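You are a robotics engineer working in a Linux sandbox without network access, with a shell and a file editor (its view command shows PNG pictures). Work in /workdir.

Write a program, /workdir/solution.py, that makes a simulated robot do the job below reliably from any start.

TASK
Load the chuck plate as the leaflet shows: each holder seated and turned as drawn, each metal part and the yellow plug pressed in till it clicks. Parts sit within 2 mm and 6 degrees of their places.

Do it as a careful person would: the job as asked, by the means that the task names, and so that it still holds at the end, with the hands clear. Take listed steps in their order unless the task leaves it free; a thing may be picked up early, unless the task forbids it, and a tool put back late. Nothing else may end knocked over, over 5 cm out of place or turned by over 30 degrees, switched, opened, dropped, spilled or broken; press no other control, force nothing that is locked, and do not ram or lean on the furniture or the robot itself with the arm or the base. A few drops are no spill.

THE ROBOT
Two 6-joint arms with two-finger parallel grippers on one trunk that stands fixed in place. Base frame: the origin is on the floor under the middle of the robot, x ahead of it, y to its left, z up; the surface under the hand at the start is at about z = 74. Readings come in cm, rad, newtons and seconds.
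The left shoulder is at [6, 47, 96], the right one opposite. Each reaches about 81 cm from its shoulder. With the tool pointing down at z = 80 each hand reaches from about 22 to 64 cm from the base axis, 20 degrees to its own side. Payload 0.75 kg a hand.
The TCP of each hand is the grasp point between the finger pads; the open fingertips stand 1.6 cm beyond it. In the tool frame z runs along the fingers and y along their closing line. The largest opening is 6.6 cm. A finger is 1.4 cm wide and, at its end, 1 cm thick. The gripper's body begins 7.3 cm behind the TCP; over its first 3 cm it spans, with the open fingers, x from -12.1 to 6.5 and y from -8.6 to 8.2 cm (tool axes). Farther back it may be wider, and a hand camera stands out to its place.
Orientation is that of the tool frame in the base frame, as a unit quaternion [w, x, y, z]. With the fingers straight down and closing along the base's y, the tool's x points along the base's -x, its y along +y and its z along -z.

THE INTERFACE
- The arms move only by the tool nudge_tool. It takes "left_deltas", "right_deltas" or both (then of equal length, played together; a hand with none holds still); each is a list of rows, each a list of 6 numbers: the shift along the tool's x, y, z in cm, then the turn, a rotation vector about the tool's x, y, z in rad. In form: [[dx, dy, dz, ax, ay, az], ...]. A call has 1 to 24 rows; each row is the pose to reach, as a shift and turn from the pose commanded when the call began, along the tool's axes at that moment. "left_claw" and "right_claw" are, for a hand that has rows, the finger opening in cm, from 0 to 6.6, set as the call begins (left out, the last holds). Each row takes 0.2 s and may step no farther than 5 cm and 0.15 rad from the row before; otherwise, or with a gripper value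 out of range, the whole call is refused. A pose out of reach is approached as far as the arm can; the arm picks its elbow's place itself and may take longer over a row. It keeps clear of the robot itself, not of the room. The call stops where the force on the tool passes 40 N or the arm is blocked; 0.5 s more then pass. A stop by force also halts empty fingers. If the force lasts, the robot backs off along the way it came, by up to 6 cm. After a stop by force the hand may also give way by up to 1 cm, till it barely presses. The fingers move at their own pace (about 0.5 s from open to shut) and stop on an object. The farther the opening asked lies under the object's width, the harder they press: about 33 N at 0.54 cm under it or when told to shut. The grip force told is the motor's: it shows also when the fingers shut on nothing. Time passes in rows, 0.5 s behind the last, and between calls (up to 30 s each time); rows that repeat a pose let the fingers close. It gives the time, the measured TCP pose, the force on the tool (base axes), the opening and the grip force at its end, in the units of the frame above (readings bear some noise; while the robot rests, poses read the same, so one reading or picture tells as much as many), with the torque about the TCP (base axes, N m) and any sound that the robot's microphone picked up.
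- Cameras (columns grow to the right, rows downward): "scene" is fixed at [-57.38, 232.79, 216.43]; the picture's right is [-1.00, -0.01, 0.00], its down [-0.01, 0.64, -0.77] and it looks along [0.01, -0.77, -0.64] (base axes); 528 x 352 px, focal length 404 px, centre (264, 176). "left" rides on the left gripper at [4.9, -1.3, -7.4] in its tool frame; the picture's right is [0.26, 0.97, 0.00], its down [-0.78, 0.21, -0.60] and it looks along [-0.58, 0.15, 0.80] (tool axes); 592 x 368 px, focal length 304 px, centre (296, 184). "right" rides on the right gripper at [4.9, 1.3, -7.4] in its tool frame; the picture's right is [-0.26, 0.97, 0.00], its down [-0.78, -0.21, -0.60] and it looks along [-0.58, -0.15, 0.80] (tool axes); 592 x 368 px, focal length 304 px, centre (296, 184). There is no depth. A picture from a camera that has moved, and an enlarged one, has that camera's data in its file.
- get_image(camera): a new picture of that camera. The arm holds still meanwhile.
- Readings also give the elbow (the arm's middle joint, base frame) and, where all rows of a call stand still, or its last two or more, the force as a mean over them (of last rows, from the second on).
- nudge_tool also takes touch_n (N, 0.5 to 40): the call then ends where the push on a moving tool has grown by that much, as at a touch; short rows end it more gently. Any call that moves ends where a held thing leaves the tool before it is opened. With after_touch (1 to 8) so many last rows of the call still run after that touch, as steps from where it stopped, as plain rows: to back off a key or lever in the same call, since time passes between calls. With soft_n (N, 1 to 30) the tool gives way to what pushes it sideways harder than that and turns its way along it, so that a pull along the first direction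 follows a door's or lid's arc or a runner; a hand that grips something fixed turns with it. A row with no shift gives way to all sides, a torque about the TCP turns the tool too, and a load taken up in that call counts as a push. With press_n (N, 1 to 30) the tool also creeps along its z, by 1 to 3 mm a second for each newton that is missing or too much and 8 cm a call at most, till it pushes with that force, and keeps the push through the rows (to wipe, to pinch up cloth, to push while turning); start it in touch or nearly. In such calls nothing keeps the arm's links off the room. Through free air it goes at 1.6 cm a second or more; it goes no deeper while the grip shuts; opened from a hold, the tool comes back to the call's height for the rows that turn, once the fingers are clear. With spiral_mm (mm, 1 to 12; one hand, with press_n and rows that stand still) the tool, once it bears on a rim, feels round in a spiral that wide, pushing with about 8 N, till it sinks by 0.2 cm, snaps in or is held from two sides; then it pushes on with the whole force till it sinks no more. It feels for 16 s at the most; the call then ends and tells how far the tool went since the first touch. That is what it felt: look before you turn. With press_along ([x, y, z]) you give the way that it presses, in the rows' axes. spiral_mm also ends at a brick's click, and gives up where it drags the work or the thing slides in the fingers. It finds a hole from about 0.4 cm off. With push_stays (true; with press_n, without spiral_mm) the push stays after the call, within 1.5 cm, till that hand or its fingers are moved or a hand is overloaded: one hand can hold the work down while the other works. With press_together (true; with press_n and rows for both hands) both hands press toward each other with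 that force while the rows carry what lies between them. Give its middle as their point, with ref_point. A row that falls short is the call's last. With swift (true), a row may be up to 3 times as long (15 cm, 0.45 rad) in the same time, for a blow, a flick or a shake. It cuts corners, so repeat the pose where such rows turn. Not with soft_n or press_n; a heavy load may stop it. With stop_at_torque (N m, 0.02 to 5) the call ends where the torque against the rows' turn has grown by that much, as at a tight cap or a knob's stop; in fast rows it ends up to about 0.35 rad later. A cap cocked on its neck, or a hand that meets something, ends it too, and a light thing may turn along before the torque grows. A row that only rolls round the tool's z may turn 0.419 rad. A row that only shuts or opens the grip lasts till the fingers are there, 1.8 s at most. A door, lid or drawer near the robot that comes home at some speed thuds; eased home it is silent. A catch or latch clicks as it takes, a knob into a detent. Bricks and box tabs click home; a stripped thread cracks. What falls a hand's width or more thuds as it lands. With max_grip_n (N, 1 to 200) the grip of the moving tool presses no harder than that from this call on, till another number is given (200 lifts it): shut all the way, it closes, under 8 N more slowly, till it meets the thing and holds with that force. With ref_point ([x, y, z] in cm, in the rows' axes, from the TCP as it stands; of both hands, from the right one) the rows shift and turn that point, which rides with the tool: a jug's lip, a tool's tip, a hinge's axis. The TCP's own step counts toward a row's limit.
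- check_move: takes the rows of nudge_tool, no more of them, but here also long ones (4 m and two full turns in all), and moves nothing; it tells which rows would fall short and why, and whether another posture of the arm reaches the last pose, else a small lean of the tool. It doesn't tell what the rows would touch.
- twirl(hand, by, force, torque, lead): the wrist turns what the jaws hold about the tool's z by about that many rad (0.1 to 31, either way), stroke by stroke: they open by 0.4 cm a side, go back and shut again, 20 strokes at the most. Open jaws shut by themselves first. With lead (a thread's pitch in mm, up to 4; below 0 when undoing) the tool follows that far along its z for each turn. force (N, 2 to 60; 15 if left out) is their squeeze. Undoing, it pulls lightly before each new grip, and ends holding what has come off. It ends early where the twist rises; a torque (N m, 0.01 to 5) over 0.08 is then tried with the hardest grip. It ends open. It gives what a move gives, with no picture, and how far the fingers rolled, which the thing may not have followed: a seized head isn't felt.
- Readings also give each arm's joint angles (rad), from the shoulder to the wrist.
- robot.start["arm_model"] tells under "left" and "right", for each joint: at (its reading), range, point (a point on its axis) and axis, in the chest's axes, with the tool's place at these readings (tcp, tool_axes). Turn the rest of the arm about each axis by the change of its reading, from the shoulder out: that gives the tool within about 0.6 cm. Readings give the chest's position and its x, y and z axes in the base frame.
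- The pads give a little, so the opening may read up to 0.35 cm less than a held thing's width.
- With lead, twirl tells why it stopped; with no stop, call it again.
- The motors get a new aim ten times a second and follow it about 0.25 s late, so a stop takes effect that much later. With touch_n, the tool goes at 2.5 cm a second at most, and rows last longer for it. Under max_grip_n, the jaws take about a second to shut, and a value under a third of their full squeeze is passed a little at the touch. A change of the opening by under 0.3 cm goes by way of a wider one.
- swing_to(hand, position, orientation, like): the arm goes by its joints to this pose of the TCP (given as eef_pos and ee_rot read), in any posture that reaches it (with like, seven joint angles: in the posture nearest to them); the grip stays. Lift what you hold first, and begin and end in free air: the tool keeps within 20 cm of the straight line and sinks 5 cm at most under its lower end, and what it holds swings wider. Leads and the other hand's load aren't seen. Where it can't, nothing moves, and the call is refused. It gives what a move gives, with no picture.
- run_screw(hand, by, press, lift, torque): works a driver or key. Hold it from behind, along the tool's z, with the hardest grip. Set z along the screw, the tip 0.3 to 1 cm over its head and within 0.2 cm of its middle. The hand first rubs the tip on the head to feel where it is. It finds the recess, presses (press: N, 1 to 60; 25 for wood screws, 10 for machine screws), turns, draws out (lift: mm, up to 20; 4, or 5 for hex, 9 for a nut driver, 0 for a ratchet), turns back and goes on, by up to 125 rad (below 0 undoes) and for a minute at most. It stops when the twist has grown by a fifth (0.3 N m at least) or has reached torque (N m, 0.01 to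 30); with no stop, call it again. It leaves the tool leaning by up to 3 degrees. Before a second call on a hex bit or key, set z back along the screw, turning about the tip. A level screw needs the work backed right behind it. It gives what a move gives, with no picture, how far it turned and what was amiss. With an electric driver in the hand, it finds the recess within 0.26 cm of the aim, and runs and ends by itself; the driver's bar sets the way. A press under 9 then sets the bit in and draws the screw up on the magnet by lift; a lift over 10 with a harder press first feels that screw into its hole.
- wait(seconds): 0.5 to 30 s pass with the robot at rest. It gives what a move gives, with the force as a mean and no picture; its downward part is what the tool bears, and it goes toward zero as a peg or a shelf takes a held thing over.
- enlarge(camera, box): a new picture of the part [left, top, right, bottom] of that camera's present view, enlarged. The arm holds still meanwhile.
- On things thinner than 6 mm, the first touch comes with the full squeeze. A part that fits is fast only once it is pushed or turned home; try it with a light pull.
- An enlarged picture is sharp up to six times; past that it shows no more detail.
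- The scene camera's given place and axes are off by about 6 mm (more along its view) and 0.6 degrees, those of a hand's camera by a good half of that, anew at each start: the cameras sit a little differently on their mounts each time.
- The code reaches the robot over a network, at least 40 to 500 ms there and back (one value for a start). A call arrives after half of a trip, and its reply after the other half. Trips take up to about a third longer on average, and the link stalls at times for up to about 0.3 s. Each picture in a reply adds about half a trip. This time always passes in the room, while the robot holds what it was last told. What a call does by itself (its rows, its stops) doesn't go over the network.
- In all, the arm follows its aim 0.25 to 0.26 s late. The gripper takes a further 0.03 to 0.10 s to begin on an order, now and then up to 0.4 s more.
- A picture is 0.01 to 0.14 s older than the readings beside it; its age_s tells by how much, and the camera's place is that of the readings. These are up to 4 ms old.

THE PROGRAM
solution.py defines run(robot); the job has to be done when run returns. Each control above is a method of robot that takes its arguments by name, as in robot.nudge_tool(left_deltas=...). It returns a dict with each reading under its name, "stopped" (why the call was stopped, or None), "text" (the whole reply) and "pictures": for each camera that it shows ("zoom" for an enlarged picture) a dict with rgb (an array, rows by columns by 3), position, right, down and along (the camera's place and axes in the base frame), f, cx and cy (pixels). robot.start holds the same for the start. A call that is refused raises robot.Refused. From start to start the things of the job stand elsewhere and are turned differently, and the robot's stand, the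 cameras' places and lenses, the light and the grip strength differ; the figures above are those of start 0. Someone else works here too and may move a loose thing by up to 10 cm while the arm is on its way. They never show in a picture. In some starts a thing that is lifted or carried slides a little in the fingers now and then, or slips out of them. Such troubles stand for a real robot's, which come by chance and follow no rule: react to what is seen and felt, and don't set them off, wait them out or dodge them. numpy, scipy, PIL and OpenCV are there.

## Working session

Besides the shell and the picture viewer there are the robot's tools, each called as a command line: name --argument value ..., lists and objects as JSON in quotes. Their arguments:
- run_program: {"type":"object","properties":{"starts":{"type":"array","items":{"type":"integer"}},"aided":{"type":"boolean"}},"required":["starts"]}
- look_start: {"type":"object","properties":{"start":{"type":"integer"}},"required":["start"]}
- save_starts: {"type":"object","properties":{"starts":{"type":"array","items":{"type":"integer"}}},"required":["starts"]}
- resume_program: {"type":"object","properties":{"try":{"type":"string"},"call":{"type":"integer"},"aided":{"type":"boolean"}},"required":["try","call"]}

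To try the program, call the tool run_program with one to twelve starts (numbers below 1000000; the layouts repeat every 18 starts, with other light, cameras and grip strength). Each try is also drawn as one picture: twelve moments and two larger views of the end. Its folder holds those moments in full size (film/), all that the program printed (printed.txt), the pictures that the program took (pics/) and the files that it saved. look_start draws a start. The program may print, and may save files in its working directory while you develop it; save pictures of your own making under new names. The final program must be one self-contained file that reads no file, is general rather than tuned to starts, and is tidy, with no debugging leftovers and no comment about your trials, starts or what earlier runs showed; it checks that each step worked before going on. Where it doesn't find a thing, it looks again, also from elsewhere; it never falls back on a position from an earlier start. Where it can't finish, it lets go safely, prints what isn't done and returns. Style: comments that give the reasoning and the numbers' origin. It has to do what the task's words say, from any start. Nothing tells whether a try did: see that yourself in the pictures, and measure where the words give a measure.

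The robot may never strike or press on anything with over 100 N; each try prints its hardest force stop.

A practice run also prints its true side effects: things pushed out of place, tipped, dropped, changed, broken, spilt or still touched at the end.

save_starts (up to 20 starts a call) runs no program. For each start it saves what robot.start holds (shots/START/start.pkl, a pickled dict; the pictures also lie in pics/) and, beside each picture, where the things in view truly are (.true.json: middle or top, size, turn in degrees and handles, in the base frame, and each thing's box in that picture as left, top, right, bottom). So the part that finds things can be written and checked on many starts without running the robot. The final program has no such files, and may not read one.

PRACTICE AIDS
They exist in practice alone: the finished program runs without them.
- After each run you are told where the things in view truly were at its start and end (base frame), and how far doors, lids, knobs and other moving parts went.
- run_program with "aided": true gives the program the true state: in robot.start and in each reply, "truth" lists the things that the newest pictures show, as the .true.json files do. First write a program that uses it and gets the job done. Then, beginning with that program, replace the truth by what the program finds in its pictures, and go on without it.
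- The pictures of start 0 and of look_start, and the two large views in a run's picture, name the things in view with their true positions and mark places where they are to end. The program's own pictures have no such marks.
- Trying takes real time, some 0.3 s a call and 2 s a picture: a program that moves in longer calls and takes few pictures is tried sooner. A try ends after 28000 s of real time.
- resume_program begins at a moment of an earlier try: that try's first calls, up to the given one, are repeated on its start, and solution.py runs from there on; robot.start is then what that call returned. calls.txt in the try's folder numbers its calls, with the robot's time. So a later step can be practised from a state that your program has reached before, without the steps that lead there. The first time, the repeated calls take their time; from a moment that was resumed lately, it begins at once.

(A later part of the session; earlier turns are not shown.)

```bash
cd /workdir; cat src/h_job.py
```

```text
# ----------------------------------------------------------------------------------------------
# The job.
# ----------------------------------------------------------------------------------------------

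class Goal:
    """A place that the leaflet shows filled, and all the poses in which a thing fills it."""

    def __init__(self, kind, chuck, quarter_turns=0):
        self.kind, self.chuck = kind, chuck
        seat = pose(CHUCKS[chuck], about(EZ, quarter_turns * np.pi / 2))
        if kind in SEATS:
            self.holder, self.pose = None, raised(seat, SEATS[kind])
        else:
            self.holder = next(goal for goal in HOLDER_GOALS if goal.chuck == chuck)
            self.pose = in_holder(kind, self.holder.pose)
        self.poses = self.pose @ pose(axes=yaws(360, 30 if kind is PLUG else 180))

    def holds(self, thing):
        """Whether the thing looks to be here.  A single look can be 5 mm off along its line of
        sight; that the thing is truly home has to be felt and heard as it goes in.
        """
        shift, angle = difference(self.pose, thing.pose)
        if self.kind is PLUG:
            angle = np.arccos(min(thing.pose[2, 2], 1))
        return thing.kind is self.kind and shift < 0.7 and angle < 8 * DEG


# The leaflet's steps: the holders, with the one in chuck 2 across the others; the parts; the plug.
HOLDER_GOALS = [Goal(HOLDER, 1), Goal(HOLDER, 2, quarter_turns=1), Goal(HOLDER, 4)]
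STEPS = [HOLDER_GOALS, [Goal(SLIT_BLOCK, 1), Goal(COMB, 2), Goal(PUNCH, 4)], [Goal(PLUG, 3)]]


# A part can land on a holder's cheeks, 1.16 cm short of its seat; nothing else stops that low.
LAST_EDGE = 0.9


def mouth_of(kind, site):
    """How high over a site a thing enters its bore or slot; 0 if it is just set down there."""
    in_bore = site[2, 2] > 0.99 and norm((BORES - site[:3, 3])[:, :2]).min() < 0.3
    return in_bore * (kind.foot - SEATS[kind] if kind in SEATS else SLOT_RIM - SLOT_FLOOR)


def entered(thing, sites):
    """Whether a thing with a catch is in at a site already, and has only to be pushed home."""
    steps = step_between(sites, thing.pose)
    return (thing.kind is not HOLDER) & (norm(steps[..., :3]) < 1.3) & (norm(steps[..., 3:]) < 16 * DEG)


def between_pads(kind, T, width):
    """A thing's pose in the tool's frame, once the pads have squared and centred it."""
    axis, _, low, high = max((face for face in kind.faces if face[1] == width),
                             key=lambda face: abs(T[1, :3] @ face[0]))
    axis = T[:3, :3] @ axis
    T = pose(PAD * EZ, turn(np.cross(axis, EY) * np.sign(axis[1]))) @ pose(-PAD * EZ) @ T
    return pose(-carry(T, (low + high) / 2) * EY) @ T


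class Job:
    def __init__(self, robot):
        self.cell = Cell(robot)
        self.reached = set()                        # the goals at which a thing has gone home
        self.fitted = {}                            # for those that still hold one, that thing
        self.banned = []                            # grasps that failed, each with its arm
        self.setbacks = collections.Counter()       # for each kind

    # -- knowing where things are --------------------------------------------------------------

    def missing(self):
        kinds = [thing.kind for thing in self.cell.things]
        return [kind for kind in KINDS for _ in range(kind.count - kinds.count(kind))]

    def note_fitted(self):
        """A thing that is home sits more exactly than any look can tell."""
        self.fitted = {goal: thing for goal in self.reached for thing in self.cell.things
                       if goal.holds(thing)}
        for goal, thing in self.fitted.items():
            thing.pose = goal.pose

    def confirm(self, shots):
        """Strikes off each thing whose place the shots show plainly, but without it."""
        cell = self.cell
        for thing in cell.standing([cell.board, cell.leaflet]):
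            before, loose = thing.pose, thing not in self.fitted.values()
            if cell.refit(thing, shots, doubt(0.15, 1), widenings=(9,) * loose):
                if len(shots) == 1 and difference(before, thing.pose)[0] < 0.5:
                    thing.pose = before             # a glance is no better than what was known
            elif thing.seen > 25 and thing.found < 0.45 * thing.seen:
                print(cell.lose(thing, 'is no longer where it was'))
        self.note_fitted()

    def search(self, shots, middle, reach):
        """Surveys the field within `reach` of `middle`, and looks there for all that is missing."""
        cell, spots = self.cell, grid(np.arange(*FIELD_X), np.arange(*FIELD_Y), [0])
        spots = spots[norm((spots - middle)[:, :2]) < reach]
        whole = reach > 50
        arms = np.repeat(cell.arms, 6) if whole else [cell.nearer_arm(middle)] * 4
        cell.survey(spots[(spots % (4 if whole else 2) == 0).all(1)] + 2 * EZ, shots, arms)
        self.confirm(shots)
        search = Search(shots, cell.standing())
        if cell.leaflet is None:
            cell.leaflet = search.leaflet(leaflet_shape())
            search = Search(shots, cell.standing())
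        found = search.things(self.missing(), spots)
        cell.things += found
        NOTE('found', [(b.kind.name, b.pose[:3, 3].round(1), round(b.pose[2, 2], 2)) for b in found])
        for thing in found:
            if thing.kind is SLIT_BLOCK:
                self.tell_ends(thing, shots)

    def tell_ends(self, block, shots):
        """The slit block's outline is the same upside down, so its slits have to be seen."""
        cell, close_ups = self.cell, []
        for _ in range(5):
            screens = screens_of(cell.standing([block]))
            upper, lower = sum(slit_marks(shot, block.pose, screens) for shot in shots + close_ups)
            NOTE('slits', upper * 1e4, lower * 1e4)
            # A fair view of the slits gives 0.0005 or more, and a plain half a twentieth of that.
            if max(upper, lower) > 2e-4 + 5 * min(upper, lower):
                break
            cell.survey(slit_faces(block.pose)[:, :, ::6, ::8].reshape(-1, 3), close_ups,
                        [cell.nearer_arm(block.pose[:3, 3])], (18, 30), steepness=(25, 80))
        if lower > upper:
            block.pose = block.pose @ pose(axes=about(EX, np.pi))

    def take_stock(self, shots=()):
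        """Finds what is missing: first round where a thing was lost, then all over, twice."""
        cell, shots = self.cell, list(shots)
        for reach in (15, 100, 100):
            if (self.missing() or cell.leaflet is None) and (reach > 50 or cell.lost_at is not None):
                self.search(shots, np.zeros(3) if reach > 50 else cell.lost_at, reach)
        cell.lost_at, cell.surveyed = None, True

    # -- taking and placing --------------------------------------------------------------------

    def sight(self, arm, thing):
        cell = self.cell
        shot = cell.look(arm)
        found = cell.refit(thing, [shot], doubt(0.15, 1))
        SAW('sight', shot, cell.standing())
        if not found:
            raise cell.lose(thing, 'is not where it was')
        return shot

    def withdraw(self, arm, width):
        """Takes all force off the arm, opens the hand and draws it back."""
        arm.load = None
        arm.nudge(np.array([arm.posture] * 2), push=np.zeros(3))
        arm.nudge(arm.aim[None], 3, claw=opening_for(width), push=np.zeros(3))
        self.cell.glide(arm, drawn_back(arm.tool, BACK_OFF))

    def take(self, thing, leg):
        cell, arm, planned = self.cell, leg.arm, thing.pose
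        cell.travel(cell.other(arm), PARKED)
        cell.travel(arm, arm.posture_for(drawn_back(planned @ leg.grasp, BACK_OFF)),
                    claw=opening_for(leg.width))
        self.confirm([self.sight(arm, thing)])
        shift, angle = difference(planned, thing.pose)
        if not cell.surveyed or shift > 0.8 or angle > 10 * DEG:
            raise Stuck(f'things have moved near the {thing.kind.name}')
        try:
            cell.glide(arm, drawn_back(thing.pose @ leg.grasp, 2.5))
            self.sight(arm, thing)
            for _ in range(2):
                cell.glide(arm, thing.pose @ leg.grasp)
                NOTE('tool err', step_between(pose(), inverse(thing.pose @ leg.grasp) @ arm.tool))
                if norm(step_between(thing.pose @ leg.grasp, arm.tool)[:3]) < 0.25:
                    break
            arm.nudge(arm.aim[None], 4, claw=0, push=np.zeros(3))
            # The pads give by 0.35 cm at most, and a skew grasp reads wider.
            if not -0.45 < arm.opening - leg.width < 0.9:
                raise cell.lose(thing, 'was not gripped')
        except Stuck:
            self.banned.append((arm, planned @ leg.grasp))
            self.withdraw(arm, leg.width)
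            raise
        arm.load, arm.gripped = thing, leg.width
        arm.held = inverse(arm.eye) @ between_pads(thing.kind, inverse(arm.tool) @ thing.pose, leg.width)

    def carry_to(self, arm, *poses, **options):
        self.cell.glide(arm, *(poses @ inverse(arm.in_hand)), **options)

    def line_up(self, arm, at):
        """Corrects by sight until the load's lower end is within a millimetre or so of its aim."""
        tip = pose(-arm.load.kind.foot * EZ * (at[2, 2] > 0.99))
        for _ in range(3):
            self.carry_to(arm, at)
            shot = self.cell.look(arm)
            error = step_between(at @ tip, arm.load.pose @ tip)
            NOTE('hover err', error, shot.saw_load)
            if norm(error[:2]) < 0.13 and abs(error[2]) < 0.4 and norm(error[3:]) < 2 * DEG:
                break
        SAW('hover', shot, [arm.load] + self.cell.standing())

    def sink(self, arm, site, most):
        """Lowers the load in short steps.

        The soft arm strays by a millimetre or two as it sinks, and a part has less play than that
        between the holder's cheeks.  So each step is aimed off by what the readings tell, and a
        load that lands on an edge is rubbed round lightly till it drops in.  Only once it is past
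        all edges is it pushed, harder each time that it sinks no more, to a click or `most` N.
        """
        cell, clicks = self.cell, self.cell.clicks
        error, lead, push, rubs = (arm.tool @ arm.in_hand - site)[:3, 3], np.zeros(3), 0, 0
        reach = site[:3, 3] - drawn_back(arm.tool, HAND)[:3, 3]
        while push <= most and rubs < 5 and not (cell.clicks > clicks and error[2] < 0.25):
            rubbing = push > 0 and error[2] > LAST_EDGE
            asides = lead + (0.1 + 0.08 * rubs) * (site[:3, :3] @ np.c_[EY, EX, -EY, -EX, 0 * EX]).T
            asides = asides if rubbing else lead[None]
            # Steering is left to the wrist, whose friction is the least.
            aims = stepped(raised(site, max(error[2] - (0.2 if rubbing else 0.5), 0)),
                           np.c_[asides, np.cross(reach, asides) / (reach @ reach)])
            self.carry_to(arm, *aims, push=-push * EZ, pace=0.15 if rubbing else 0.25)
            before, error = error, (arm.tool @ arm.in_hand - site)[:3, 3]
            NOTE('sink', push, step_between(site, arm.tool @ arm.in_hand), lead)
            stalled = error[2] > before[2] - 0.15
            if error[2] > LAST_EDGE:
                lead = np.clip(lead - 0.6 * error * [1, 1, 0], -0.4, 0.4)
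                push, rubs = 3 * stalled, rubs + stalled
            else:
                lead, push = np.zeros(3), push + 4 * stalled

    def place(self, arm, site):
        """Brings the load onto or into a site; tells whether its catch clicked, if it has one."""
        cell, thing, clicks = self.cell, arm.load, self.cell.clicks
        mouth, in_it = mouth_of(thing.kind, site), entered(thing, site)
        clicking = mouth > 0 and thing.kind is not HOLDER
        if not in_it:
            cell.travel(arm, arm.posture_for(raised(site, mouth + 2.8) @ inverse(arm.in_hand)))
            cell.look(arm)
        for attempt in range(4):
            height = (thing.pose - site)[2, 3]
            with reported(Stopped):
                # Every other try goes on from where the last one ended, with what a look has told.
                if height > mouth + 0.3 or attempt % 2 == 0 and height > 0.3 and not in_it:
                    self.line_up(arm, raised(site, mouth + 0.7))
                self.sink(arm, site, 28 if clicking else 8)             # the catches take about 12 N
            shot, in_it = cell.look(arm), False
            SAW('in', shot, [arm.load] + cell.standing())
            NOTE('placed', cell.clicks > clicks, step_between(site, thing.pose))
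            home = not clicking or cell.clicks > clicks
            if (thing.pose - site)[2, 3] < (0.3 if mouth and not clicking else 0.6) and (home or attempt):
                return home
        raise Stuck(f'the {thing.kind.name} would not go into its place')

    def lower(self, arm):
        """Lowers the load gently till it rests on whatever is below."""
        x, y, height = *(arm.tool @ arm.in_hand)[:2, 3], np.inf
        if x < BOARD_X[0] + 2 or not BOARD_Y[0] - 12 < y < BOARD_Y[1]:
            raise Stuck(f'the {arm.load.kind.name} could fall off the table if it were let go here')
        while arm.tool[2, 3] < height - 0.3:
            height = arm.tool[2, 3]
            self.cell.glide(arm, raised(arm.tool, -0.8), push=-3 * EZ)
        arm.load.pose = arm.tool @ arm.in_hand

    def release(self, arm):
        thing = arm.load
        self.withdraw(arm, arm.gripped)
        self.sight(arm, thing)
        NOTE('RESTS', thing.pose[:3, 3], thing.pose[2, :3])

    def put_down(self, arm):
        """Gets rid of the load: on a free place if it can, else where it is."""
        sites = stopovers(arm.load, self.cell.standing())[0]
        for _ in range(3):
            for leg in Plan(self.cell, arm.load, sites, direct=True).legs:
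                sites = sites[norm((sites - leg.site)[:, :3, 3]) > 5]
                with reported():
                    self.place(arm, leg.site)
                    self.release(arm)
            if not arm.load:
                return
        self.lower(arm)
        self.release(arm)

    # -- the order of things -------------------------------------------------------------------

    def plan(self, thing, goals, direct=False):
        sites = np.vstack([goal.poses for goal in goals])
        if entered(thing, sites).any():
            sites = sites[entered(thing, sites)]
        plan = Plan(self.cell, thing, sites, self.banned, direct)
        plan.goals = goals
        return plan

    def next_plan(self):
        """A plan for a thing of the leaflet's earliest step that can still be worked on; or None."""
        for step in STEPS:
            goals = [goal for goal in step if goal not in self.fitted and self.setbacks[goal.kind] < 9
                     and (goal.holder is None or goal.holder in self.fitted)]
            things = [thing for thing in self.cell.things if thing not in self.fitted.values()
                      and any(goal.kind is thing.kind for goal in goals)]
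            plans = {(thing, goal): self.plan(thing, [goal], direct=True)
                     for thing in things for goal in goals if goal.kind is thing.kind}
            if step is HOLDER_GOALS and plans:
                # The holders are alike, so they are dealt out as suits the arms best, and those
                # that are easy to get go first, which makes room for the others.
                deal = min((list(zip(things, order)) for order in itertools.permutations(goals)),
                           key=lambda pairs: sum(min(plans[pair].cost, 14) for pair in pairs))
                plan = min((plans[pair] for pair in deal), key=lambda plan: plan.cost)
                if plan.cost < 2.5 * LEG:
                    return plan
                things.sort(key=lambda thing: thing.pose[0, 3])
            elif plans:
                # Each part that is fitted stands in the way of the next, so the hardest goes first.
                things = [thing for thing, _ in sorted(plans, key=lambda pair: -plans[pair].cost)]
            for thing in things:
                plan = self.plan(thing, [goal for goal in goals if goal.kind is thing.kind])
                if plan.legs:
                    return plan

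    def deliver(self, arm, plan):
        """Takes the load to the end of the plan's first leg; tells whether it went home there."""
        cell, thing, leg = self.cell, plan.thing, plan.legs[0]
        if not (leg.last and entered(thing, leg.site)):
            cell.glide(arm, raised(arm.tool, LIFT))
            shot = cell.look(arm)
            SAW('lift', shot, [thing] + cell.standing())
            NOTE('in hand', shot.saw_load, arm.opening, step_between(inverse(leg.grasp), arm.in_hand))
        for _ in range(2):
            shift, angle = difference(inverse(leg.grasp), arm.in_hand)
            if shift > 0.5 or angle > 6 * DEG:
                legs = self.plan(thing, plan.goals).legs
                if legs:
                    leg = legs[0]
                elif mouth_of(thing.kind, leg.site) or abs(leg.site[2, 2]) > 0.5:
                    raise Stuck(f'the {thing.kind.name} sits too badly in the hand')
                else:                               # it hangs askew, but will lie flat all the same
                    tool = leg.site @ leg.grasp
                    lowest = carry(tool @ arm.in_hand, thing.shape.corners)[:, 2].min()
                    cell.travel(arm, arm.posture_for(raised(tool, 2.8 - lowest)))
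                    self.lower(arm)
                    return True
            with reported():
                return self.place(arm, leg.site)
            if not arm.load:
                break
        raise Stuck(f'the {thing.kind.name} has not reached its place')

    def carry_out(self, plan):
        """Does a plan's first leg.  What follows is planned anew from how the thing then lies."""
        thing, leg = plan.thing, plan.legs[0]
        arm, attempt = leg.arm, (leg.arm, thing.pose @ leg.grasp)
        self.reached -= set(plan.goals)
        self.take(thing, leg)
        try:
            home = self.deliver(arm, plan)
        except Stuck:
            if arm.load:
                self.banned += [attempt, (arm, leg.site @ leg.grasp)]
            raise
        self.reached |= {goal for goal in plan.goals if home and goal.holds(thing)}
        self.release(arm)
        if not home:
            self.banned.append((arm, leg.site @ leg.grasp))
            raise Stuck(f'the {thing.kind.name} did not click')

    def inspect(self):
        """Looks over the plate with both hands; tells whether all that was fitted still sits."""
        cell, shots, count = self.cell, [], len(self.fitted)
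        if count:
            cell.survey(np.vstack([carry(thing.pose, thing.shape.points[::12])
                                   for thing in self.fitted.values()]), shots, cell.arms, (22, 34),
                        steepness=(35, 70))
            self.confirm(shots)
        return len(self.fitted) == count

    def work(self):
        cell = self.cell
        self.take_stock([cell.find_board()])
        CHECKPOINT(self)
        for _ in range(45):
            plan = None
            try:
                for arm in cell.arms:
                    if arm.load:
                        self.put_down(arm)
                if not cell.surveyed:
                    self.take_stock()
                self.note_fitted()
                plan = self.next_plan()
                if plan:
                    PLANNED(plan)
                    self.carry_out(plan)
                    CHECKPOINT(self)
                elif self.inspect():
                    return
            except Stuck as trouble:
                print(trouble)
                NOTE('TROUBLE', trouble)
                self.setbacks[plan and plan.thing.kind] += 1

    def finish(self):
        """Lets go of any load, takes the hands out of the way and tells what is not done."""
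        for arm in self.cell.arms:
            if arm.load:
                with reported():
                    self.put_down(arm)
            with reported():
                self.cell.travel(arm, PARKED)
        undone = [f'the {goal.kind.name} at chuck {goal.chuck}' for step in STEPS for goal in step if goal not in self.fitted]
        print('Not done: ' + ', '.join(undone) if undone else 'The chuck plate is loaded.')


def run(robot):
    job = Job(robot)
    with reported():
        job.work()
    job.finish()
```

```bash
cd /workdir; cat src/f_cell.py
```

```text
# ----------------------------------------------------------------------------------------------
# The cell: what stands where, moves that keep clear of it, and pictures tied to the board.
# ----------------------------------------------------------------------------------------------

# In the base frame: the trunk; and what is kept out of until it has been looked at, namely the
# layer in which the tallest thing could stand and the back of the table, where leaflets stand.
TRUNK = Solids([box((-20, 17), 62, (0, 97))])
UNSEEN_LAYER = Solids([box(200, 200, (70, BOARD_HEIGHT + 11))])
UNSEEN_BACK = Solids([box((64, 200), 200, (70, BOARD_HEIGHT + 27))])
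# In the board's frame: the part of the table that is searched, and the rest, which stays unseen.
FIELD_X, FIELD_Y = (-12, 37), (-50, 42)
UNSEEN_SIDE = Solids([box(200, (-200, FIELD_Y[0] - 2), (-5, 8)),
                      box((20, 200), (-200, FIELD_Y[0] - 2), (-5, 27))])
PARKED = np.array([0, -0.35, 1.85, 0, 1.6, 0])     # the hand high and close to its own shoulder
# With a load and a straighter elbow than this, the joints' friction reads as 40 N and stops it.
LEAST_BEND = 0.58


class Stuck(Exception):
    """A step could not be done as planned."""


class Stopped(Stuck):
    """A move ended before its last row."""


@contextlib.contextmanager
def reported(kind=Stuck):
    """Trouble of this kind ends the block and is printed, but goes no further."""
    try:
        yield
    except kind as trouble:
        print(trouble)


def shoulder_spared(path):
    """The path with the pads in much the same places, but a shoulder that never rises."""
    def pads(q):
        return drawn_back(links(q)[6], -PAD)[:, :3, 3] / 100

    places, path = pads(path), path.copy()
    path[:, 1] = np.maximum.accumulate(path[:, 1])
    for _ in range(4):
        slopes = jacobians(path)[2] * (np.arange(6) != 1)[:, None]
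        damped = inverse(slopes.swapaxes(1, 2) @ slopes + 0.05 ** 2 * np.eye(3))
        path += (slopes @ damped @ (places - pads(path))[..., None])[..., 0]
    return path[path[:, 2] > min(LEAST_BEND, path[1, 2] - 0.01, path[0, 2] - 0.03)]


def eased(count):
    return (1 - np.cos(np.arange(1, count + 1) * np.pi / count)) / 2


class Cell:
    def __init__(self, robot):
        self.robot = robot
        self.arms = [Arm(robot, side) for side in ('left', 'right')]
        self.board = Body(board_shape(), pose())
        self.leaflet = None
        self.things = []
        self.surveyed = False
        self.lost_at = None                         # where a missing thing is to be sought first
        self.clicks = 0

    def other(self, arm):
        return self.arms[arm is self.arms[0]]

    def carrier(self, thing):
        return next((arm for arm in self.arms if arm.load is thing), None)

    def lose(self, thing, why):
        """Strikes a thing off the list, so that it will be sought anew."""
        self.things.remove(thing)
        self.lost_at, self.surveyed = thing.pose[:3, 3], False
        return Stuck(f'the {thing.kind.name} {why}')

    def listen(self, reply):
        self.clicks += 'snap' in reply['text'] or 'click' in reply['text']
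        return reply

    def standing(self, but=()):
        """The bodies on the table."""
        held = [arm.load for arm in self.arms]
        return [body for body in [self.board, self.leaflet] + self.things
                if body is not None and body not in but and body not in held]

    def obstacles(self, arm, but=(), with_other_arm=True):
        found = [(TABLE, pose()), (TRUNK, arm.base)] + screens_of(self.standing(but))
        found += [(UNSEEN_SIDE, pose()) if self.surveyed else (UNSEEN_LAYER, arm.base)]
        found += [(UNSEEN_BACK, arm.base)] * (self.leaflet is None)
        other = self.other(arm)
        if with_other_arm:
            found += other.parts()
            if other.load:
                found.append((other.load.shape.solids, other.tool @ other.in_hand))
        return found

    def room(self, arm, postures):
        """How clear the arm and its load are of everything, in each of the postures."""
        points = list(arm.skin(postures, arm.opening))
        if arm.load:
            points.append(carry(arm.tool_at(postures) @ arm.in_hand, arm.load.kind.skin))
        return gaps(np.concatenate(points, -2), self.obstacles(arm))

    # -- moving --------------------------------------------------------------------------------

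    def follow(self, arm, path, pace, rest=0, **options):
        """Runs along a dense path of postures, by `pace` cm a row at most; each call eases in and out.

        Near full stretch the force reading makes much of the joints' friction, so that shoulder
        and elbow have to go slowly there, or the robot would stop.
        """
        tools = arm.tool_at(path)
        steps, turns = step_between(tools[:-1], tools[1:]), np.abs(np.diff(path, axis=0))
        rows = np.max([norm(steps[:, :3]), 30 * norm(steps[:, 3:]), 20 * turns.max(1),
                       42 * turns[:, 1:3].max(1) / path[1:, 2]], 0) / pace
        # With little torque to spare, the shoulder rises by about 0.1 rad a second at most.
        rows = np.maximum(rows, -75 * np.diff(path[:, 1]) * (burden(path[1:], arm.weight) > 0.88))
        rows = np.r_[0, np.cumsum(rows + 1e-6)]
        calls = int(rows[-1] / (13 - rest)) + 1
        for call in range(calls):
            # Easing makes the middle rows pi/2 times as long as the mean.
            at = (call + eased(int(np.pi / 2 * rows[-1] / calls) + 2)) * rows[-1] / calls
            postures = np.column_stack([np.interp(at, rows, angles) for angles in path.T])
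            reply = self.listen(arm.nudge(postures, rest * (call == calls - 1), **options))
            if arm.load and arm.opening < 0.5:
                thing, arm.load = arm.load, None
                thing.pose = arm.tool @ arm.in_hand
                raise self.lose(thing, 'slipped out of the fingers')
            sagging = options.get('push') is None and (arm.tool_at(arm.aim) - arm.tool)[2, 3] > 3
            if sagging and burden(arm.posture, arm.weight) > 0.92:
                arm.strength = max(arm.strength - 0.02, 0.9)
            if sagging or reply['stopped']:
                raise Stopped(f'the {arm.side} arm: {reply["stopped"] or "it did not rise"}')

    def waypoints(self, arm, start, goal):
        """The start, the goal, and postures through which a way between them may lead."""
        # Leaning back at the shoulder lifts the hand at any reach; the wrist keeps its aim.
        lifts = np.outer([0.12, 0.25, 0.4, 0.6], [0, -1, 0, 0, 1, 0])
        points = [start + lifts, goal + lifts]
        # A load that is too much for the shoulder is raised by the elbow or by a roll of the
        # forearm, and then folded in under or beside the forearm till the shoulder can take it.
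        if burden(start, arm.weight) > arm.strength:
            folds = start + grid([0], [0], [-0.3, -0.15, 0, 0.2, 0.4], [-1.4, -0.7, 0, 0.7, 1.4],
                                 [0, 0.5, 1, 2], [0])
            points += [folds, folds - [0, 0.35, 0, 0, 0, 0]]
        low, high = arm.errors[arm.OFFSET] + [JOINTS_LOW, JOINTS_HIGH]
        low[2] = LEAST_BEND
        points = np.clip(np.vstack(points), np.min([low, start, goal], 0), np.max([high, start, goal], 0))
        return np.vstack([start, goal, np.unique(points, axis=0)])

    def route(self, arm, goal):
        """The legs of the shortest way that is clear and asks no more of the shoulder than it can
        give.  Each leg is tested only once it is part of the best way so far.
        """
        nodes = self.waypoints(arm, arm.posture, goal)
        ends, rooms = arm.tool_at(nodes[:2])[:, :3, 3], self.room(arm, nodes[:2])

        def squeeze(postures):
            # In flight the arm may be 2 cm off its way; near the ends it is slow and true.
            away = norm(arm.tool_at(postures)[:, None, :3, 3] - ends)
            needed = np.minimum(2.5, (rooms - 0.3 * np.abs(rooms) + 0.2 * away).min(1) - 0.1)
            short = (needed - self.room(arm, postures)).clip(0)
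            return np.where(short < 0.3 + 0.6 * needed.clip(0), 15 * short, np.inf)

        def overload(postures):
            excess = (burden(postures, arm.weight) - arm.strength).clip(0)
            return np.where(excess < 0.04, 200 * excess, np.inf)

        def leg(a, b):
            return np.linspace(nodes[a], nodes[b], 2 + int(12 * lengths[a, b]))

        steps = nodes - nodes[:, None]
        lengths, rising = norm(steps * [3, 3, 2.5, 1, 1, 0.8]), steps[..., 1] < -0.01
        tight, heavy = squeeze(nodes), overload(nodes)
        costs = 1 + lengths + np.maximum.outer(tight, tight) + np.where(rising, np.maximum.outer(heavy, heavy), 0)
        tested = set()
        while len(tested) < 500:
            (_, cost, *_), before = dijkstra(costs, indices=0, return_predecessors=True)
            if np.isinf(cost):
                break
            way = [(before[1], 1)]
            while way[0][0] != 0:
                way.insert(0, (before[way[0][0]], way[0][0]))
            if tested.issuperset(way):
                NOTE('route', arm.side, cost, len(way), len(tested), 'burden', burden(nodes[:2], arm.weight))
                return [leg(a, b) for a, b in way]
            for a, b in set(way) - tested:
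                costs[a, b] = (1 + lengths[a, b] + squeeze(leg(a, b)).max()
                               + (overload(leg(a, b)).max() if rising[a, b] else 0))
                tested.add((a, b))
        raise Stuck(f'no clear way for the {arm.side} arm')

    def travel(self, arm, goal, **options):
        """Goes to a posture; after a stop it tries again more slowly."""
        if np.isnan(goal).any():
            raise Stuck(f'out of the {arm.side} arm\'s reach')
        for pace in (3.0 if arm.load else 4.0, 1.5, 0.8):
            if np.abs(goal - arm.posture).max() < 0.03 and not options:
                return
            try:
                for leg in self.route(arm, goal):
                    self.follow(arm, leg, pace, **options)
                return
            except Stopped as stop:
                NOTE('STOPPED', stop)
                trouble = stop
        raise trouble

    def glide(self, arm, *targets, pace=0.8, **options):
        """Moves the tool along straight lines.  In touch, they go on from where the last one aimed."""
        start = arm.posture if options.get('push') is None else arm.aim
        corners = [arm.tool_at(start), *targets]
        tools = np.vstack([stepped(a, np.outer(np.linspace(0, 1, 12), step_between(a, b)))
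                           for a, b in zip(corners, corners[1:])])
        path = arm.posture_for(tools)
        if np.isnan(path).any() or np.abs(np.diff(path, axis=0)).max() > 0.5:
            raise Stuck(f'out of the {arm.side} arm\'s reach')
        if options.get('push') is None and burden(start, arm.weight) > arm.strength:
            path = shoulder_spared(path)
        self.follow(arm, path, pace, **options)

    # -- looking -------------------------------------------------------------------------------

    def shoot(self, arm):
        picture = self.listen(self.robot.get_image(camera=arm.side))['pictures'][arm.side]
        return Shot(arm, picture, self.other(arm))

    def enlarge(self, arm, shot, points):
        """Adds an enlargement that holds the points, unless it would gain little."""
        whole = shot.pictures[0]
        pixels = np.clip(whole.project(carry(inverse(shot.pose), points)), 0, whole.size)
        share = max((np.ptp(pixels, axis=0) + 16) / whole.size)
        if share < 0.75:
            size = whole.size * max(share, 1 / 5)
            corner = np.clip((pixels.min(0) + pixels.max(0) - size) / 2, 0, whole.size - size)
            reply = self.robot.enlarge(camera=arm.side, box=np.r_[corner, corner + size].round().tolist())
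            shot.pictures.append(Picture(reply['pictures']['zoom']))

    def board_merit(self, shot, count=160):
        """A function that rates poses of the board in the shot, from edges that show at present."""
        shape = self.board.shape
        some = shot.edges(self.board, screens_of(self.standing([self.board])))
        if len(some) < 30:
            return None
        some = RANDOM.choice(some, count, p=shape.lengths[some] / shape.lengths[some].sum())
        return lambda poses, tolerance: shot.evidence(
            shot.edge_map(tolerance), carry(poses, shape.points[some]),
            shape.tangents[some] @ np.swapaxes(poses[:, :3, :3], 1, 2), np.zeros((1, 3))).mean((1, 2))

    def register(self, arm, shot, least=25):
        """Finds where the camera truly was, from the board's edges, and teaches that to the arm."""
        expected, prior = shot.pose, shot.covariance
        screens = screens_of(self.standing([self.board]))
        for widening in (0, 2, 12):
            shot.pose = expected
            merit = self.board_merit(shot) if widening else True
            if merit is None:
                break
            if widening:
                shot.pose = home_in(lambda cameras, tolerance: merit(expected @ inverse(cameras), tolerance),
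                                    expected, widening * prior)
            elif np.trace(prior[3:, 3:]) > (0.8 * DEG) ** 2:
                continue                            # too unsure for the fit's reach of 5 pixels
            fit([shot], [self.board], {shot: prior * (1 + widening)}, screens)
            NOTE('reg', arm.side, widening, self.board.found / self.board.seen, self.board.seen, step_between(expected, shot.pose))
            if self.board.found > max(0.6 * self.board.seen, least):
                # The shapes' own small errors set a floor under what one picture can tell.
                arm.learn(shot.pose, shot.measured + doubt(0.03, 0.06))
                shot.covariance = shot.covariance + doubt(0.01, 0.02)
                if not self.other(arm).taught:
                    self.other(arm).guess = arm.base
                return True
        shot.pose, shot.covariance = expected, prior
        return False

    def refit(self, body, shots, spread, widenings=(4, 25)):
        """Draws a body onto its edges near where it was last seen; tells whether they are there.

        Where the fit is right, 0.7 to 1 of the edges in sight are found.
        """
        before, others, best = body.pose, self.standing([body]), (0.6, None)
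        for widening in (0, *widenings):
            if widening:
                merit = Search(shots, others).merit(body.shape, before)
                body.pose = home_in(merit, before, widening * spread)
            fit(shots, [body], {body: spread * max(widening, 1)}, screens_of(others))
            NOTE('refit', body.kind.name, widening, body.found / body.seen, body.seen, step_between(before, body.pose))
            # A wider search has to do clearly better, since it has more chances of a false match.
            share = body.found / body.seen - 0.05 * bool(widening)
            if share > best[0] and body.found > (12 if widening else 6):
                best = share, body.pose
            if best[0] > 0.75:
                break
        body.pose = before if best[1] is None else best[1]
        return best[1] is not None

    def find_load(self, arm, shot):
        """Finds anew how the load sits in the hand."""
        load, pads = arm.load, drawn_back(shot.pose @ inverse(arm.eye), -PAD)
        # Between flat pads a thing can slide and swivel, but hardly move in any other way.
        spread = doubt([0.2, 0.1, 0.2], [0.8, 2.5, 0.8], pads[:3, :3])
        swivels = pads @ pose(axes=about(EY, np.arange(-90, 91, 6) * DEG)) @ inverse(pads)
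        load.pose = shot.pose @ arm.held
        if not self.refit(load, [shot], spread):
            search, guesses = Search([shot], self.standing()), swivels @ load.pose
            load.pose = max(guesses, key=lambda T: search.merit(load.shape, T)(T[None], 5)[0])
            if not self.refit(load, [shot], spread):
                return False
        arm.held = inverse(shot.pose) @ load.pose
        return True

    def look(self, arm, focus=None):
        """A shot whose camera is tied to the board."""
        shot = self.shoot(arm)
        if focus is not None:
            self.enlarge(arm, shot, focus)
        if arm.load:
            shot.saw_load = self.find_load(arm, shot)
            shot.fingers.append((arm.load.shape.solids, arm.held))
            shot.maps = {}
        self.register(arm, shot)
        if arm.load:
            arm.load.pose = shot.pose @ arm.held
        return shot

    def viewpoint(self, arm, points, distances, earlier, steepness=(45, 88)):
        """A clear posture from which the camera sees most of the points, and from another side
        than the earlier shots did; or None.
        """
        count, lens = 6000, Picture(self.robot.start['pictures'][arm.side])
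        aims = points[RANDOM.integers(len(points), size=count)] / 2 + points.mean(0) / 2
        sights = about(EZ, RANDOM.uniform(-np.pi, np.pi, count)) @ about(
            EY, np.pi / 2 + RANDOM.uniform(*steepness, count) * DEG)
        # The aim lies in the upper half of the picture, which the fingers leave free.
        axes = (sights @ about(EZ, RANDOM.uniform(-np.pi, np.pi, count))
                @ about(EX, -RANDOM.uniform(5, 22, count) * DEG))
        cameras = pose(aims - sights[:, :, 2] * RANDOM.uniform(*distances, (count, 1)), axes)
        postures = arm.posture_for(cameras @ inverse(arm.eye))
        usable = (arm.leeway(postures) > 0.1) & (postures[:, 2] > 0.65)
        cameras, postures = cameras[usable], postures[usable]

        seen = carry(inverse(cameras), points)
        fingers = [(FINGER_SOLIDS, inverse(arm.eye) @ T) for T in finger_frames(arm.opening)]
        worth = (lens.holds(lens.project(seen), 15) & (seen[..., 2] > 5)
                 & (first_met(np.zeros(3), seen.reshape(-1, 3), fingers, 0.3) >= 1).reshape(seen.shape[:2]))
        worth = worth * np.minimum(1, np.mean(distances) / norm(seen)) ** 2
        screens = screens_of(self.standing())
        for shot in earlier:
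            eye = shot.pose[:3, 3]
            saw = shot.covers(points, screens, 15) & (norm(points - eye) < 1.3 * max(distances))
            likeness = (unit(cameras[:, None, :3, 3] - points) * unit(eye - points)).sum(-1)
            worth = worth * np.where(saw, 0.6 * np.minimum(np.arccos(likeness.clip(-1, 1)), 1), 1)
        thrift = 1 / (1 + 0.08 * norm(postures - arm.posture))
        screens += self.other(arm).parts()
        best = 0, None
        for k in np.argsort(-worth.sum(1) * thrift)[:400]:
            if worth[k].sum() * thrift[k] <= 1.03 * best[0]:
                break
            merit = thrift[k] * worth[k] @ (first_met(cameras[k, :3, 3], points, screens) >= 1)
            if merit > best[0] and self.room(arm, postures[k]) > 2.5:
                best = merit, postures[k]
        return best[1]

    # -- the first looks -----------------------------------------------------------------------

    def find_board(self):
        """Looks down on the table from several places until the board has been found."""
        shape = self.board.shape
        for arm, y in zip(self.arms * 3, (10, -10, 25, -25, 0, -40)):
            self.travel(self.other(arm), PARKED)
            tool = pose([27, y, 110 - BOARD_HEIGHT], about(EY, np.pi + 5 * DEG))
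            self.travel(arm, arm.posture_for(tool))
            shot, base = self.shoot(arm), arm.guess
            # The board is tried at every cm and every 3 degrees; the tolerance of 5 pixels takes
            # up these steps and the camera's tilt.
            some = shape.showing(np.array([-3.0, 0, 45]))
            some = RANDOM.choice(some, 200, p=shape.lengths[some] / shape.lengths[some].sum())
            shifts = np.array(list(itertools.product(np.arange(25, 56.0), np.arange(-35, 36.0), [0])))
            guesses = []
            for axes in about(EZ, np.arange(0, 360, 3) * DEG):
                merits = shot.evidence(shot.edge_map(5), shape.points[some] @ axes.T,
                                       shape.tangents[some] @ axes.T, shifts).mean(0)
                guesses.append((merits.max(), pose(shifts[merits.argmax()], axes)))
            for _, guess in sorted(guesses, key=lambda pair: -pair[0])[:4]:
                arm.guess = inverse(guess) @ base
                shot.pose, shot.covariance = arm.camera()
                shot.others = []
                if self.register(arm, shot, least=150):
                    return shot
            arm.guess = base
        raise Stuck('the board with the chuck plate was not found')

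    def survey(self, points, shots, arms, distances=(28, 42), **options):
        """Adds a shot for each of the arms listed, each to show most that is new of the points."""
        for arm in arms:
            self.travel(self.other(arm), PARKED)
            posture = self.viewpoint(arm, points, distances, shots, **options)
            if posture is not None:
                self.travel(arm, posture)
                shots.append(self.look(arm, points))

    def nearer_arm(self, place):
        return min(self.arms, key=lambda arm: norm(arm.mount()[:3, 3] - place))
```

```bash
cd /workdir; cat src/g_plan.py; cat src/a_geom.py
```

```text
# ----------------------------------------------------------------------------------------------
# Planning.  One grasp has to suit both the place where a thing is taken and that where it is put.
# If none does, because the thing lies on its side or on the other arm's half of the table, it is
# set down on the way and gripped anew.
# ----------------------------------------------------------------------------------------------

BACK_OFF, LIFT = 6.0, 6.0   # the open hand comes and goes along its fingers, a load straight up
LEG = 4.0                   # the cost of one leg; a lean of 40 degrees costs 1
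BARRED = 12.0               # the cost of a grasp that has no room at all

Leg = collections.namedtuple('Leg', 'arm grasp width site last')


def opening_for(width):
    return np.minimum(OPEN, width + 2.2)


def stopovers(thing, standing):
    """Poses on the board in which a thing could be set down, and what speaks against each."""
    kind, obstacles, (left, right), (near, far) = thing.kind, screens_of(standing), BOARD_Y, BOARD_X
    spots = grid(np.arange(near + 3, far - 2, 3), np.arange(left + 3, right - 2, 3), [0])
    spots = spots[gaps(spots[:, None] + np.outer([3.1, 4.5, 7], EZ), obstacles) > 2.9]
    # A holder would topple off its spigot, so it lies down, or goes into the rack or a chuck.
    spins = yaws(360, 30 if kind is PLUG else 20)
    # Of two like sides, the one that is now higher stays up.
    tips = about(EX, np.copysign(np.pi / 2, thing.pose[2, 1])), about(EY, np.copysign(np.pi / 2, -thing.pose[2, 0]))
    turns = np.vstack([spins @ tip for tip in tips if kind is not PLUG] + [spins] * (kind is not HOLDER))
    rises = -(kind.shape.corners @ turns[:, 2].T).min(0)
    sites = pose(spots[:, None] + np.outer(rises, EZ), turns).reshape(-1, 4, 4)
    points = carry(sites, kind.skin[::3])
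    on_board = ((points[..., :2] > [near, left]) & (points[..., :2] < [far, right])).all((1, 2))
    points[..., 2] = np.maximum(points[..., 2], 1.55)           # the board itself is no obstacle
    sites = sites[on_board & (gaps(points, obstacles, 1.5) >= 1.5)]
    if kind is not HOLDER:
        return sites, np.full(len(sites), 0.5)
    holes = np.vstack([pose(hole + 0.56 * EZ, spins) for hole in RACK_HOLES]
                      + [pose(top + SEATS[HOLDER] * EZ, yaws(360, 90)) for top in CHUCKS.values()])
    holes = holes[gaps(carry(holes, kind.skin), obstacles[1:]) > 1.0]
    return np.vstack([sites, holes]), np.r_[np.full(len(sites), 0.5), np.zeros(len(holes))]


class Plan:
    """The cheapest way to bring a thing to one of the goals: its `cost`, and its `legs`.

    A table holds the cost of each grasp of each arm at each site: the start, the goals, the
    stopovers.  It begins with reach and lean alone; the slow test for clearance is added to the
    most promising entries until the best way passes through none but tested ones.
    """

    def __init__(self, cell, thing, goals, banned=(), direct=False):
        self.arms, self.thing, self.kind, self.banned = cell.arms, thing, thing.kind, banned
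        self.obstacles = [cell.obstacles(arm, [thing], with_other_arm=False) for arm in cell.arms]
        self.sites, self.ends = np.array([thing.pose, *goals]), 1 + len(goals)
        self.risks, self.known = np.zeros(self.ends), {}
        # A goal is barred while another thing is in it or over it.
        others = cell.standing([thing, cell.board])
        loose = screens_of(others)
        self.corners = np.vstack([carry(body.pose, body.shape.corners) for body in others or [cell.board]])
        for height in (0, 3, 6):
            self.risks[1:][gaps(carry(raised(goals, height), self.kind.skin), loose) < -0.25] = np.inf
        self.grasps, self.widths = self.kind.grasps, self.kind.widths
        self.drawbacks = 0.3 * (self.widths > 5.5)              # the open hand is barely wider
        self.carrier = cell.carrier(thing)
        if self.carrier:
            self.add(inverse(self.carrier.in_hand)[None], [self.carrier.gripped], [0])
        self.solve()
        if self.cost > 2.5 * LEG and not direct:
            if not self.carrier and self.easiest_start() > 0.75 * LEG:
                for number, face in itertools.product((0, 1), self.kind.faces):
                    self.add(*self.makeshifts(number, *face))
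            sites, risks = stopovers(thing, cell.standing([thing]))
            self.sites, self.risks = np.vstack([self.sites, sites]), np.r_[self.risks, risks]
            self.solve()

    def add(self, grasps, widths, drawbacks):
        self.grasps = np.vstack([self.grasps, grasps])
        self.widths, self.drawbacks = np.r_[self.widths, widths], np.r_[self.drawbacks, drawbacks]

    def strain(self, arm, tools, lifting=True):
        """The cost of a tool's poses for their lean, and for the arm's limits of reach and strength."""
        postures = arm.posture_for(tools)
        spare, costs = arm.leeway(postures), np.full(len(tools), np.inf)
        within, weight = spare > 0, self.kind.weight
        postures, lean = postures[within], np.arccos(np.clip(-tools[within, 2, 2], -1, 1))
        excess = burden(postures, weight) - arm.strength
        heavy = np.clip(1 + excess / 0.04, 0, 1)
        # What is too heavy for the shoulder has to be raised by the elbow, which needs bend to
        # spare, and be folded in by the wrist, which has to relieve the shoulder enough.
        folded = postures * [1, 1, 1, 0, 0, 1] + [0, 0, -0.15, 0.8, JOINTS_HIGH[4], 0]
        lift = 0.5 * heavy + 60 * (burden(folded, weight) - arm.strength + 0.01).clip(0)
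        # The more burden and the straighter the elbow, the more force the joints' friction feigns.
        # The robot begins to stop for it where this ratio is about 1.1.
        feigned = np.exp((burden(postures, weight) / np.sqrt(postures[:, 2]) - 1.08) / 0.08)
        costs[within] = ((lean / (40 * DEG)) ** 2 + 2 * np.exp(-spare[within] / 0.12) + 0.5 * heavy + feigned
                         + 10 * excess.clip(0) + np.broadcast_to(lifting, len(tools))[within] * lift)
        return costs

    def crowding(self, number, tools, widths, at_goal=False, quick=False):
        """The cost of an arm's grasps for what is near the hand as it comes, grips and lifts."""
        arm, obstacles = self.arms[number], self.obstacles[number]
        stations = [tools, drawn_back(tools, 0.5 * BACK_OFF)] + ([] if quick else [
            drawn_back(tools, 0.25 * BACK_OFF), drawn_back(tools, BACK_OFF), raised(tools, LIFT / 2),
            raised(tools, LIFT)])
        postures = arm.posture_for(np.stack(stations, 1))
        usable = (arm.leeway(postures).min(1) > -0.05) & (np.ptp(postures, axis=1).max(1) < 0.9)
        for other, T in self.banned:
            usable &= (other is not arm) | (norm(step_between(tools, T) * [1, 1, 1, 3, 3, 3]) > 1.5)
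        costs = np.full(len(tools), np.inf)
        loose = [obstacle for obstacle in obstacles if obstacle[0] in LOOSE_SOLIDS]
        for width in np.unique(widths[usable]):
            some = usable & (widths == width)
            fingers, rest = arm.skin(postures[some], opening_for(width))
            # A corner may reach in between the points of the palm's skin.
            pokes = gaps(carry(inverse(arm.tool_at(postures[some])), self.corners), [(PALM_SOLIDS, pose())])
            # The fingers may come within millimetres of what is fixed, or what they fit a part to.
            costs[some] = BARRED * (np.exp(-np.minimum(gaps(rest, obstacles), pokes).min(1) / 0.55)
                                    + np.exp(-gaps(fingers, [] if at_goal else loose).min(1) / 0.28)
                                    + np.exp(-gaps(fingers, obstacles).min(1) / 0.11))
        return costs

    def easiest_start(self):
        least = np.inf
        for column in np.argsort(self.costs[0])[:40]:
            self.test(np.array([0]), np.array([column]))
            least = min(least, self.costs[0, column])
        return least

    def makeshifts(self, number, axis, width, low, high):
        """Grasps for a thing that is hard to get at: anywhere on a pair of faces, and up to 28
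        degrees askew.  They are sampled ever more narrowly round the best samples so far.
        """
        arm, thing = self.arms[number], self.thing
        # The pads' place on the faces, the skew, the lean about the closing line, and the side.
        samples, scales = RANDOM.uniform(-1, 1, (6000, 7)), np.array([3, 3, 3, 3, 3, 1, 0])
        for spread in (0.12, 0.08, 0.04, 0.02, 0):
            places = low + (high - low) * (samples[:, :3] + 1) / 2
            skews = np.insert(28 * DEG * samples[:, 3:5] / norm(samples[:, 3:5]).clip(1)[:, None], 1, 0, 1)
            axes = (turn(np.cross(EY, axis) * np.pi / 2) @ about(EZ, np.pi * (samples[:, 6] > 0))
                    @ about(EY, 1.1 * np.pi * samples[:, 5]) @ turn(skews))
            grasps = drawn_back(pose(places, axes), PAD)
            # Weight that hangs beside the pads' line may swivel the thing.
            arms_length = norm(np.cross(places - thing.kind.centre, axis))
            drawbacks = 1.5 + (norm(skews) / (12 * DEG)) ** 2 + (thing.kind.weight * arms_length / 10) ** 2
            tools = thing.pose @ grasps
            costs = self.strain(arm, tools) + drawbacks + 1000 * (tools[:, 2, 2] > 0)
            some = np.argsort(costs)[:250]
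            some = some[costs[some] < 1000]
            if not len(some):
                break
            hand = np.vstack([PALM_SKIN] + [carry(T, FINGER_SKIN) for T in finger_frames(opening_for(width))])
            drawbacks[some] += BARRED * np.exp(-gaps(carry(grasps[some], hand), [(thing.shape.solids, pose())]) / 0.12)
            costs = (self.strain(arm, tools[some]) + drawbacks[some]
                     + self.crowding(number, tools[some], np.full(len(some), width), quick=True))
            some = some[np.argsort(costs)[:20]]
            samples = np.vstack([samples[some], samples[RANDOM.choice(some, 300)]
                                 + RANDOM.normal(0, spread, (300, 7)) * scales]).clip(-1, 1)
        return grasps[some[:8]], np.full(len(some[:8]), width), drawbacks[some[:8]]

    def test(self, sites, columns):
        """Adds their crowding to entries of the table.  Like poses of the tool are tested once."""
        fresh = ~self.tested[sites, columns] & np.isfinite(self.costs[sites, columns])
        self.tested[sites, columns] = True
        numbers, grasps = np.divmod(columns, len(self.grasps))
        for number, at_goal in itertools.product((0, 1), (False, True)):
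            some = fresh & (numbers == number) & (((sites > 0) & (sites < self.ends)) == at_goal)
            tools, widths = self.sites[sites[some]] @ self.grasps[grasps[some]], self.widths[grasps[some]]
            keys = [(number, width, *T.round(2).flat) for T, width in zip(tools, widths)]
            new = list({key: k for k, key in enumerate(keys) if key not in self.known}.values())
            if new:
                costs = self.crowding(number, tools[new], widths[new], at_goal)
                self.known.update(zip([keys[k] for k in new], np.where(costs < BARRED, costs, np.inf)))
            self.costs[sites[some], columns[some]] += [self.known[key] for key in keys]

    def tabulate(self):
        """A row for each site; the columns are the grasps of one arm, then those of the other."""
        tools, count = self.sites[:, None] @ self.grasps, len(self.grasps)
        # Ruling out at once what would put the palm through the table saves most of the work.
        floor = (self.kind.shape.corners @ self.sites[:, 2, :3].T).min(0) + self.sites[:, 2, 3]
        lowest = (tools[..., 2, :] @ np.c_[np.vstack(PALM), np.ones(8 * len(PALM))].T).min(-1)
        usable = (tools[..., 2, 2] < 0) & (lowest > np.minimum(floor, 0)[:, None] - 0.2)
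        if not self.carrier:                    # a makeshift is no grasp to fit a thing with
            usable[1:self.ends, len(self.kind.grasps):] = False
        costs = np.full((2, *usable.shape), np.inf, np.float32)
        rows = np.nonzero(usable)[0]
        for arm, table in zip(self.arms, costs):
            table[usable] = self.strain(arm, tools[usable], (rows == 0) | (rows >= self.ends))
        costs += self.risks[:, None] + self.drawbacks
        self.costs, self.tested = np.hstack(costs), np.zeros((len(self.sites), 2 * count), bool)
        if self.carrier:
            self.costs[0], self.tested[0] = np.inf, True
            self.costs[0, (1 + self.arms.index(self.carrier)) * count - 1] = 0

    def solve(self):
        self.tabulate()
        self.cost, self.legs, rows = np.inf, [], np.arange(len(self.sites))
        for batch in range(40, 2000, 20):
            # The least costs from the start to each site and grasp, and from each to a goal.
            to_site = np.where(rows == 0, 0, np.inf).astype(np.float32)
            from_site = np.where((rows > 0) & (rows < self.ends), 0, np.inf).astype(np.float32)
            for _ in range(4):
                to_grasp = (to_site[:, None] + self.costs).min(0) + LEG
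                from_grasp = (from_site[:, None] + self.costs).min(0) + LEG
                to_site = np.minimum(to_site, (to_grasp + self.costs).min(1))
                from_site = np.minimum(from_site, (from_grasp + self.costs).min(1))
            if np.isinf(from_site[0]):
                return
            site, legs, entries = 0, [], []
            while from_site[site] > 0:
                column = (from_grasp + self.costs[site]).argmin()
                entries.append((site, column))
                site = (from_site + self.costs[:, column]).argmin()
                entries.append((site, column))
                number, k = divmod(column, len(self.grasps))
                legs.append(Leg(self.arms[number], self.grasps[k], self.widths[k], self.sites[site],
                                site < self.ends))
            if all(self.tested[entry] for entry in entries):
                self.cost, self.legs = from_site[0], legs
                return
            through = self.costs + np.minimum(to_site[:, None] + from_grasp, from_site[:, None] + to_grasp)
            through[self.tested] = np.inf
            through[:self.ends] -= LEG              # a flaw at an end rules out most ways at once
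            through[tuple(zip(*entries))] -= 100
            self.test(*np.divmod(np.argsort(through, None)[:batch], through.shape[1]))


LOOSE_SOLIDS = [kind.shape.solids for kind in KINDS]
import collections
import contextlib
import itertools

import cv2
import numpy as np
from scipy.sparse.csgraph import dijkstra
from scipy.spatial import ConvexHull
from scipy.spatial.distance import cdist
from scipy.spatial.transform import Rotation

# ----------------------------------------------------------------------------------------------
# Poses.  A pose is a 4 x 4 matrix, or a stack of them; lengths are in cm and angles in rad.
# ----------------------------------------------------------------------------------------------

EX, EY, EZ = np.eye(3)
DEG = np.pi / 180


def norm(v):
    return np.linalg.norm(v, axis=-1)


def unit(v):
    return v / np.maximum(norm(v), 1e-9)[..., None]


def turn(vector):
    vector = np.array(vector, float)
    return Rotation.from_rotvec(vector.reshape(-1, 3)).as_matrix().reshape(vector.shape + (3,))


def about(axis, angle):
    """Rodrigues' formula, for one axis and any number of angles."""
    cross, angle = np.cross(np.eye(3), axis), np.asarray(angle)[..., None, None]
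    return np.eye(3) + np.sin(angle) * cross + (1 - np.cos(angle)) * (cross @ cross)


def turn_of(matrix):
    return Rotation.from_matrix(matrix.reshape(-1, 3, 3)).as_rotvec().reshape(matrix.shape[:-1])


def pose(place=(0, 0, 0), axes=np.eye(3)):
    T = np.zeros(np.broadcast_shapes(np.shape(place)[:-1], axes.shape[:-2]) + (4, 4))
    T[..., :3, :3], T[..., :3, 3], T[..., 3, 3] = axes, place, 1
    return T


def inverse(T):
    return np.linalg.inv(T)


def carry(T, points):
    """Points of a frame as they lie in the outer one: one set for each pose of a stack."""
    return points @ np.swapaxes(T[..., :3, :3], -1, -2) + (
        T[..., None, :3, 3] if np.ndim(points) > 1 else T[..., :3, 3])


def stepped(T, step):
    """T shifted by step[:3] and turned about its own origin by step[3:], in the outer axes."""
    return pose(T[..., :3, 3] + step[..., :3], turn(step[..., 3:]) @ T[..., :3, :3])


def step_between(A, B):
    """The step for which stepped(A, step) is B."""
    return np.concatenate([B[..., :3, 3] - A[..., :3, 3],
                           turn_of(B[..., :3, :3] @ np.swapaxes(A[..., :3, :3], -1, -2))], -1)


def raised(T, height):
    return pose(np.multiply.outer(height, EZ)) @ T


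def drawn_back(T, length):
    """A tool's pose, drawn back along its fingers."""
    return T @ pose(np.multiply.outer(length, -EZ))


def doubt(shift, degrees, axes=np.eye(3)):
    """The covariance of a step, from its standard deviations along and about the given axes."""
    scale = np.kron(np.eye(2), axes) * np.r_[np.broadcast_to(shift, 3),
                                             np.broadcast_to(degrees, 3) * DEG]
    return scale @ scale.T
```

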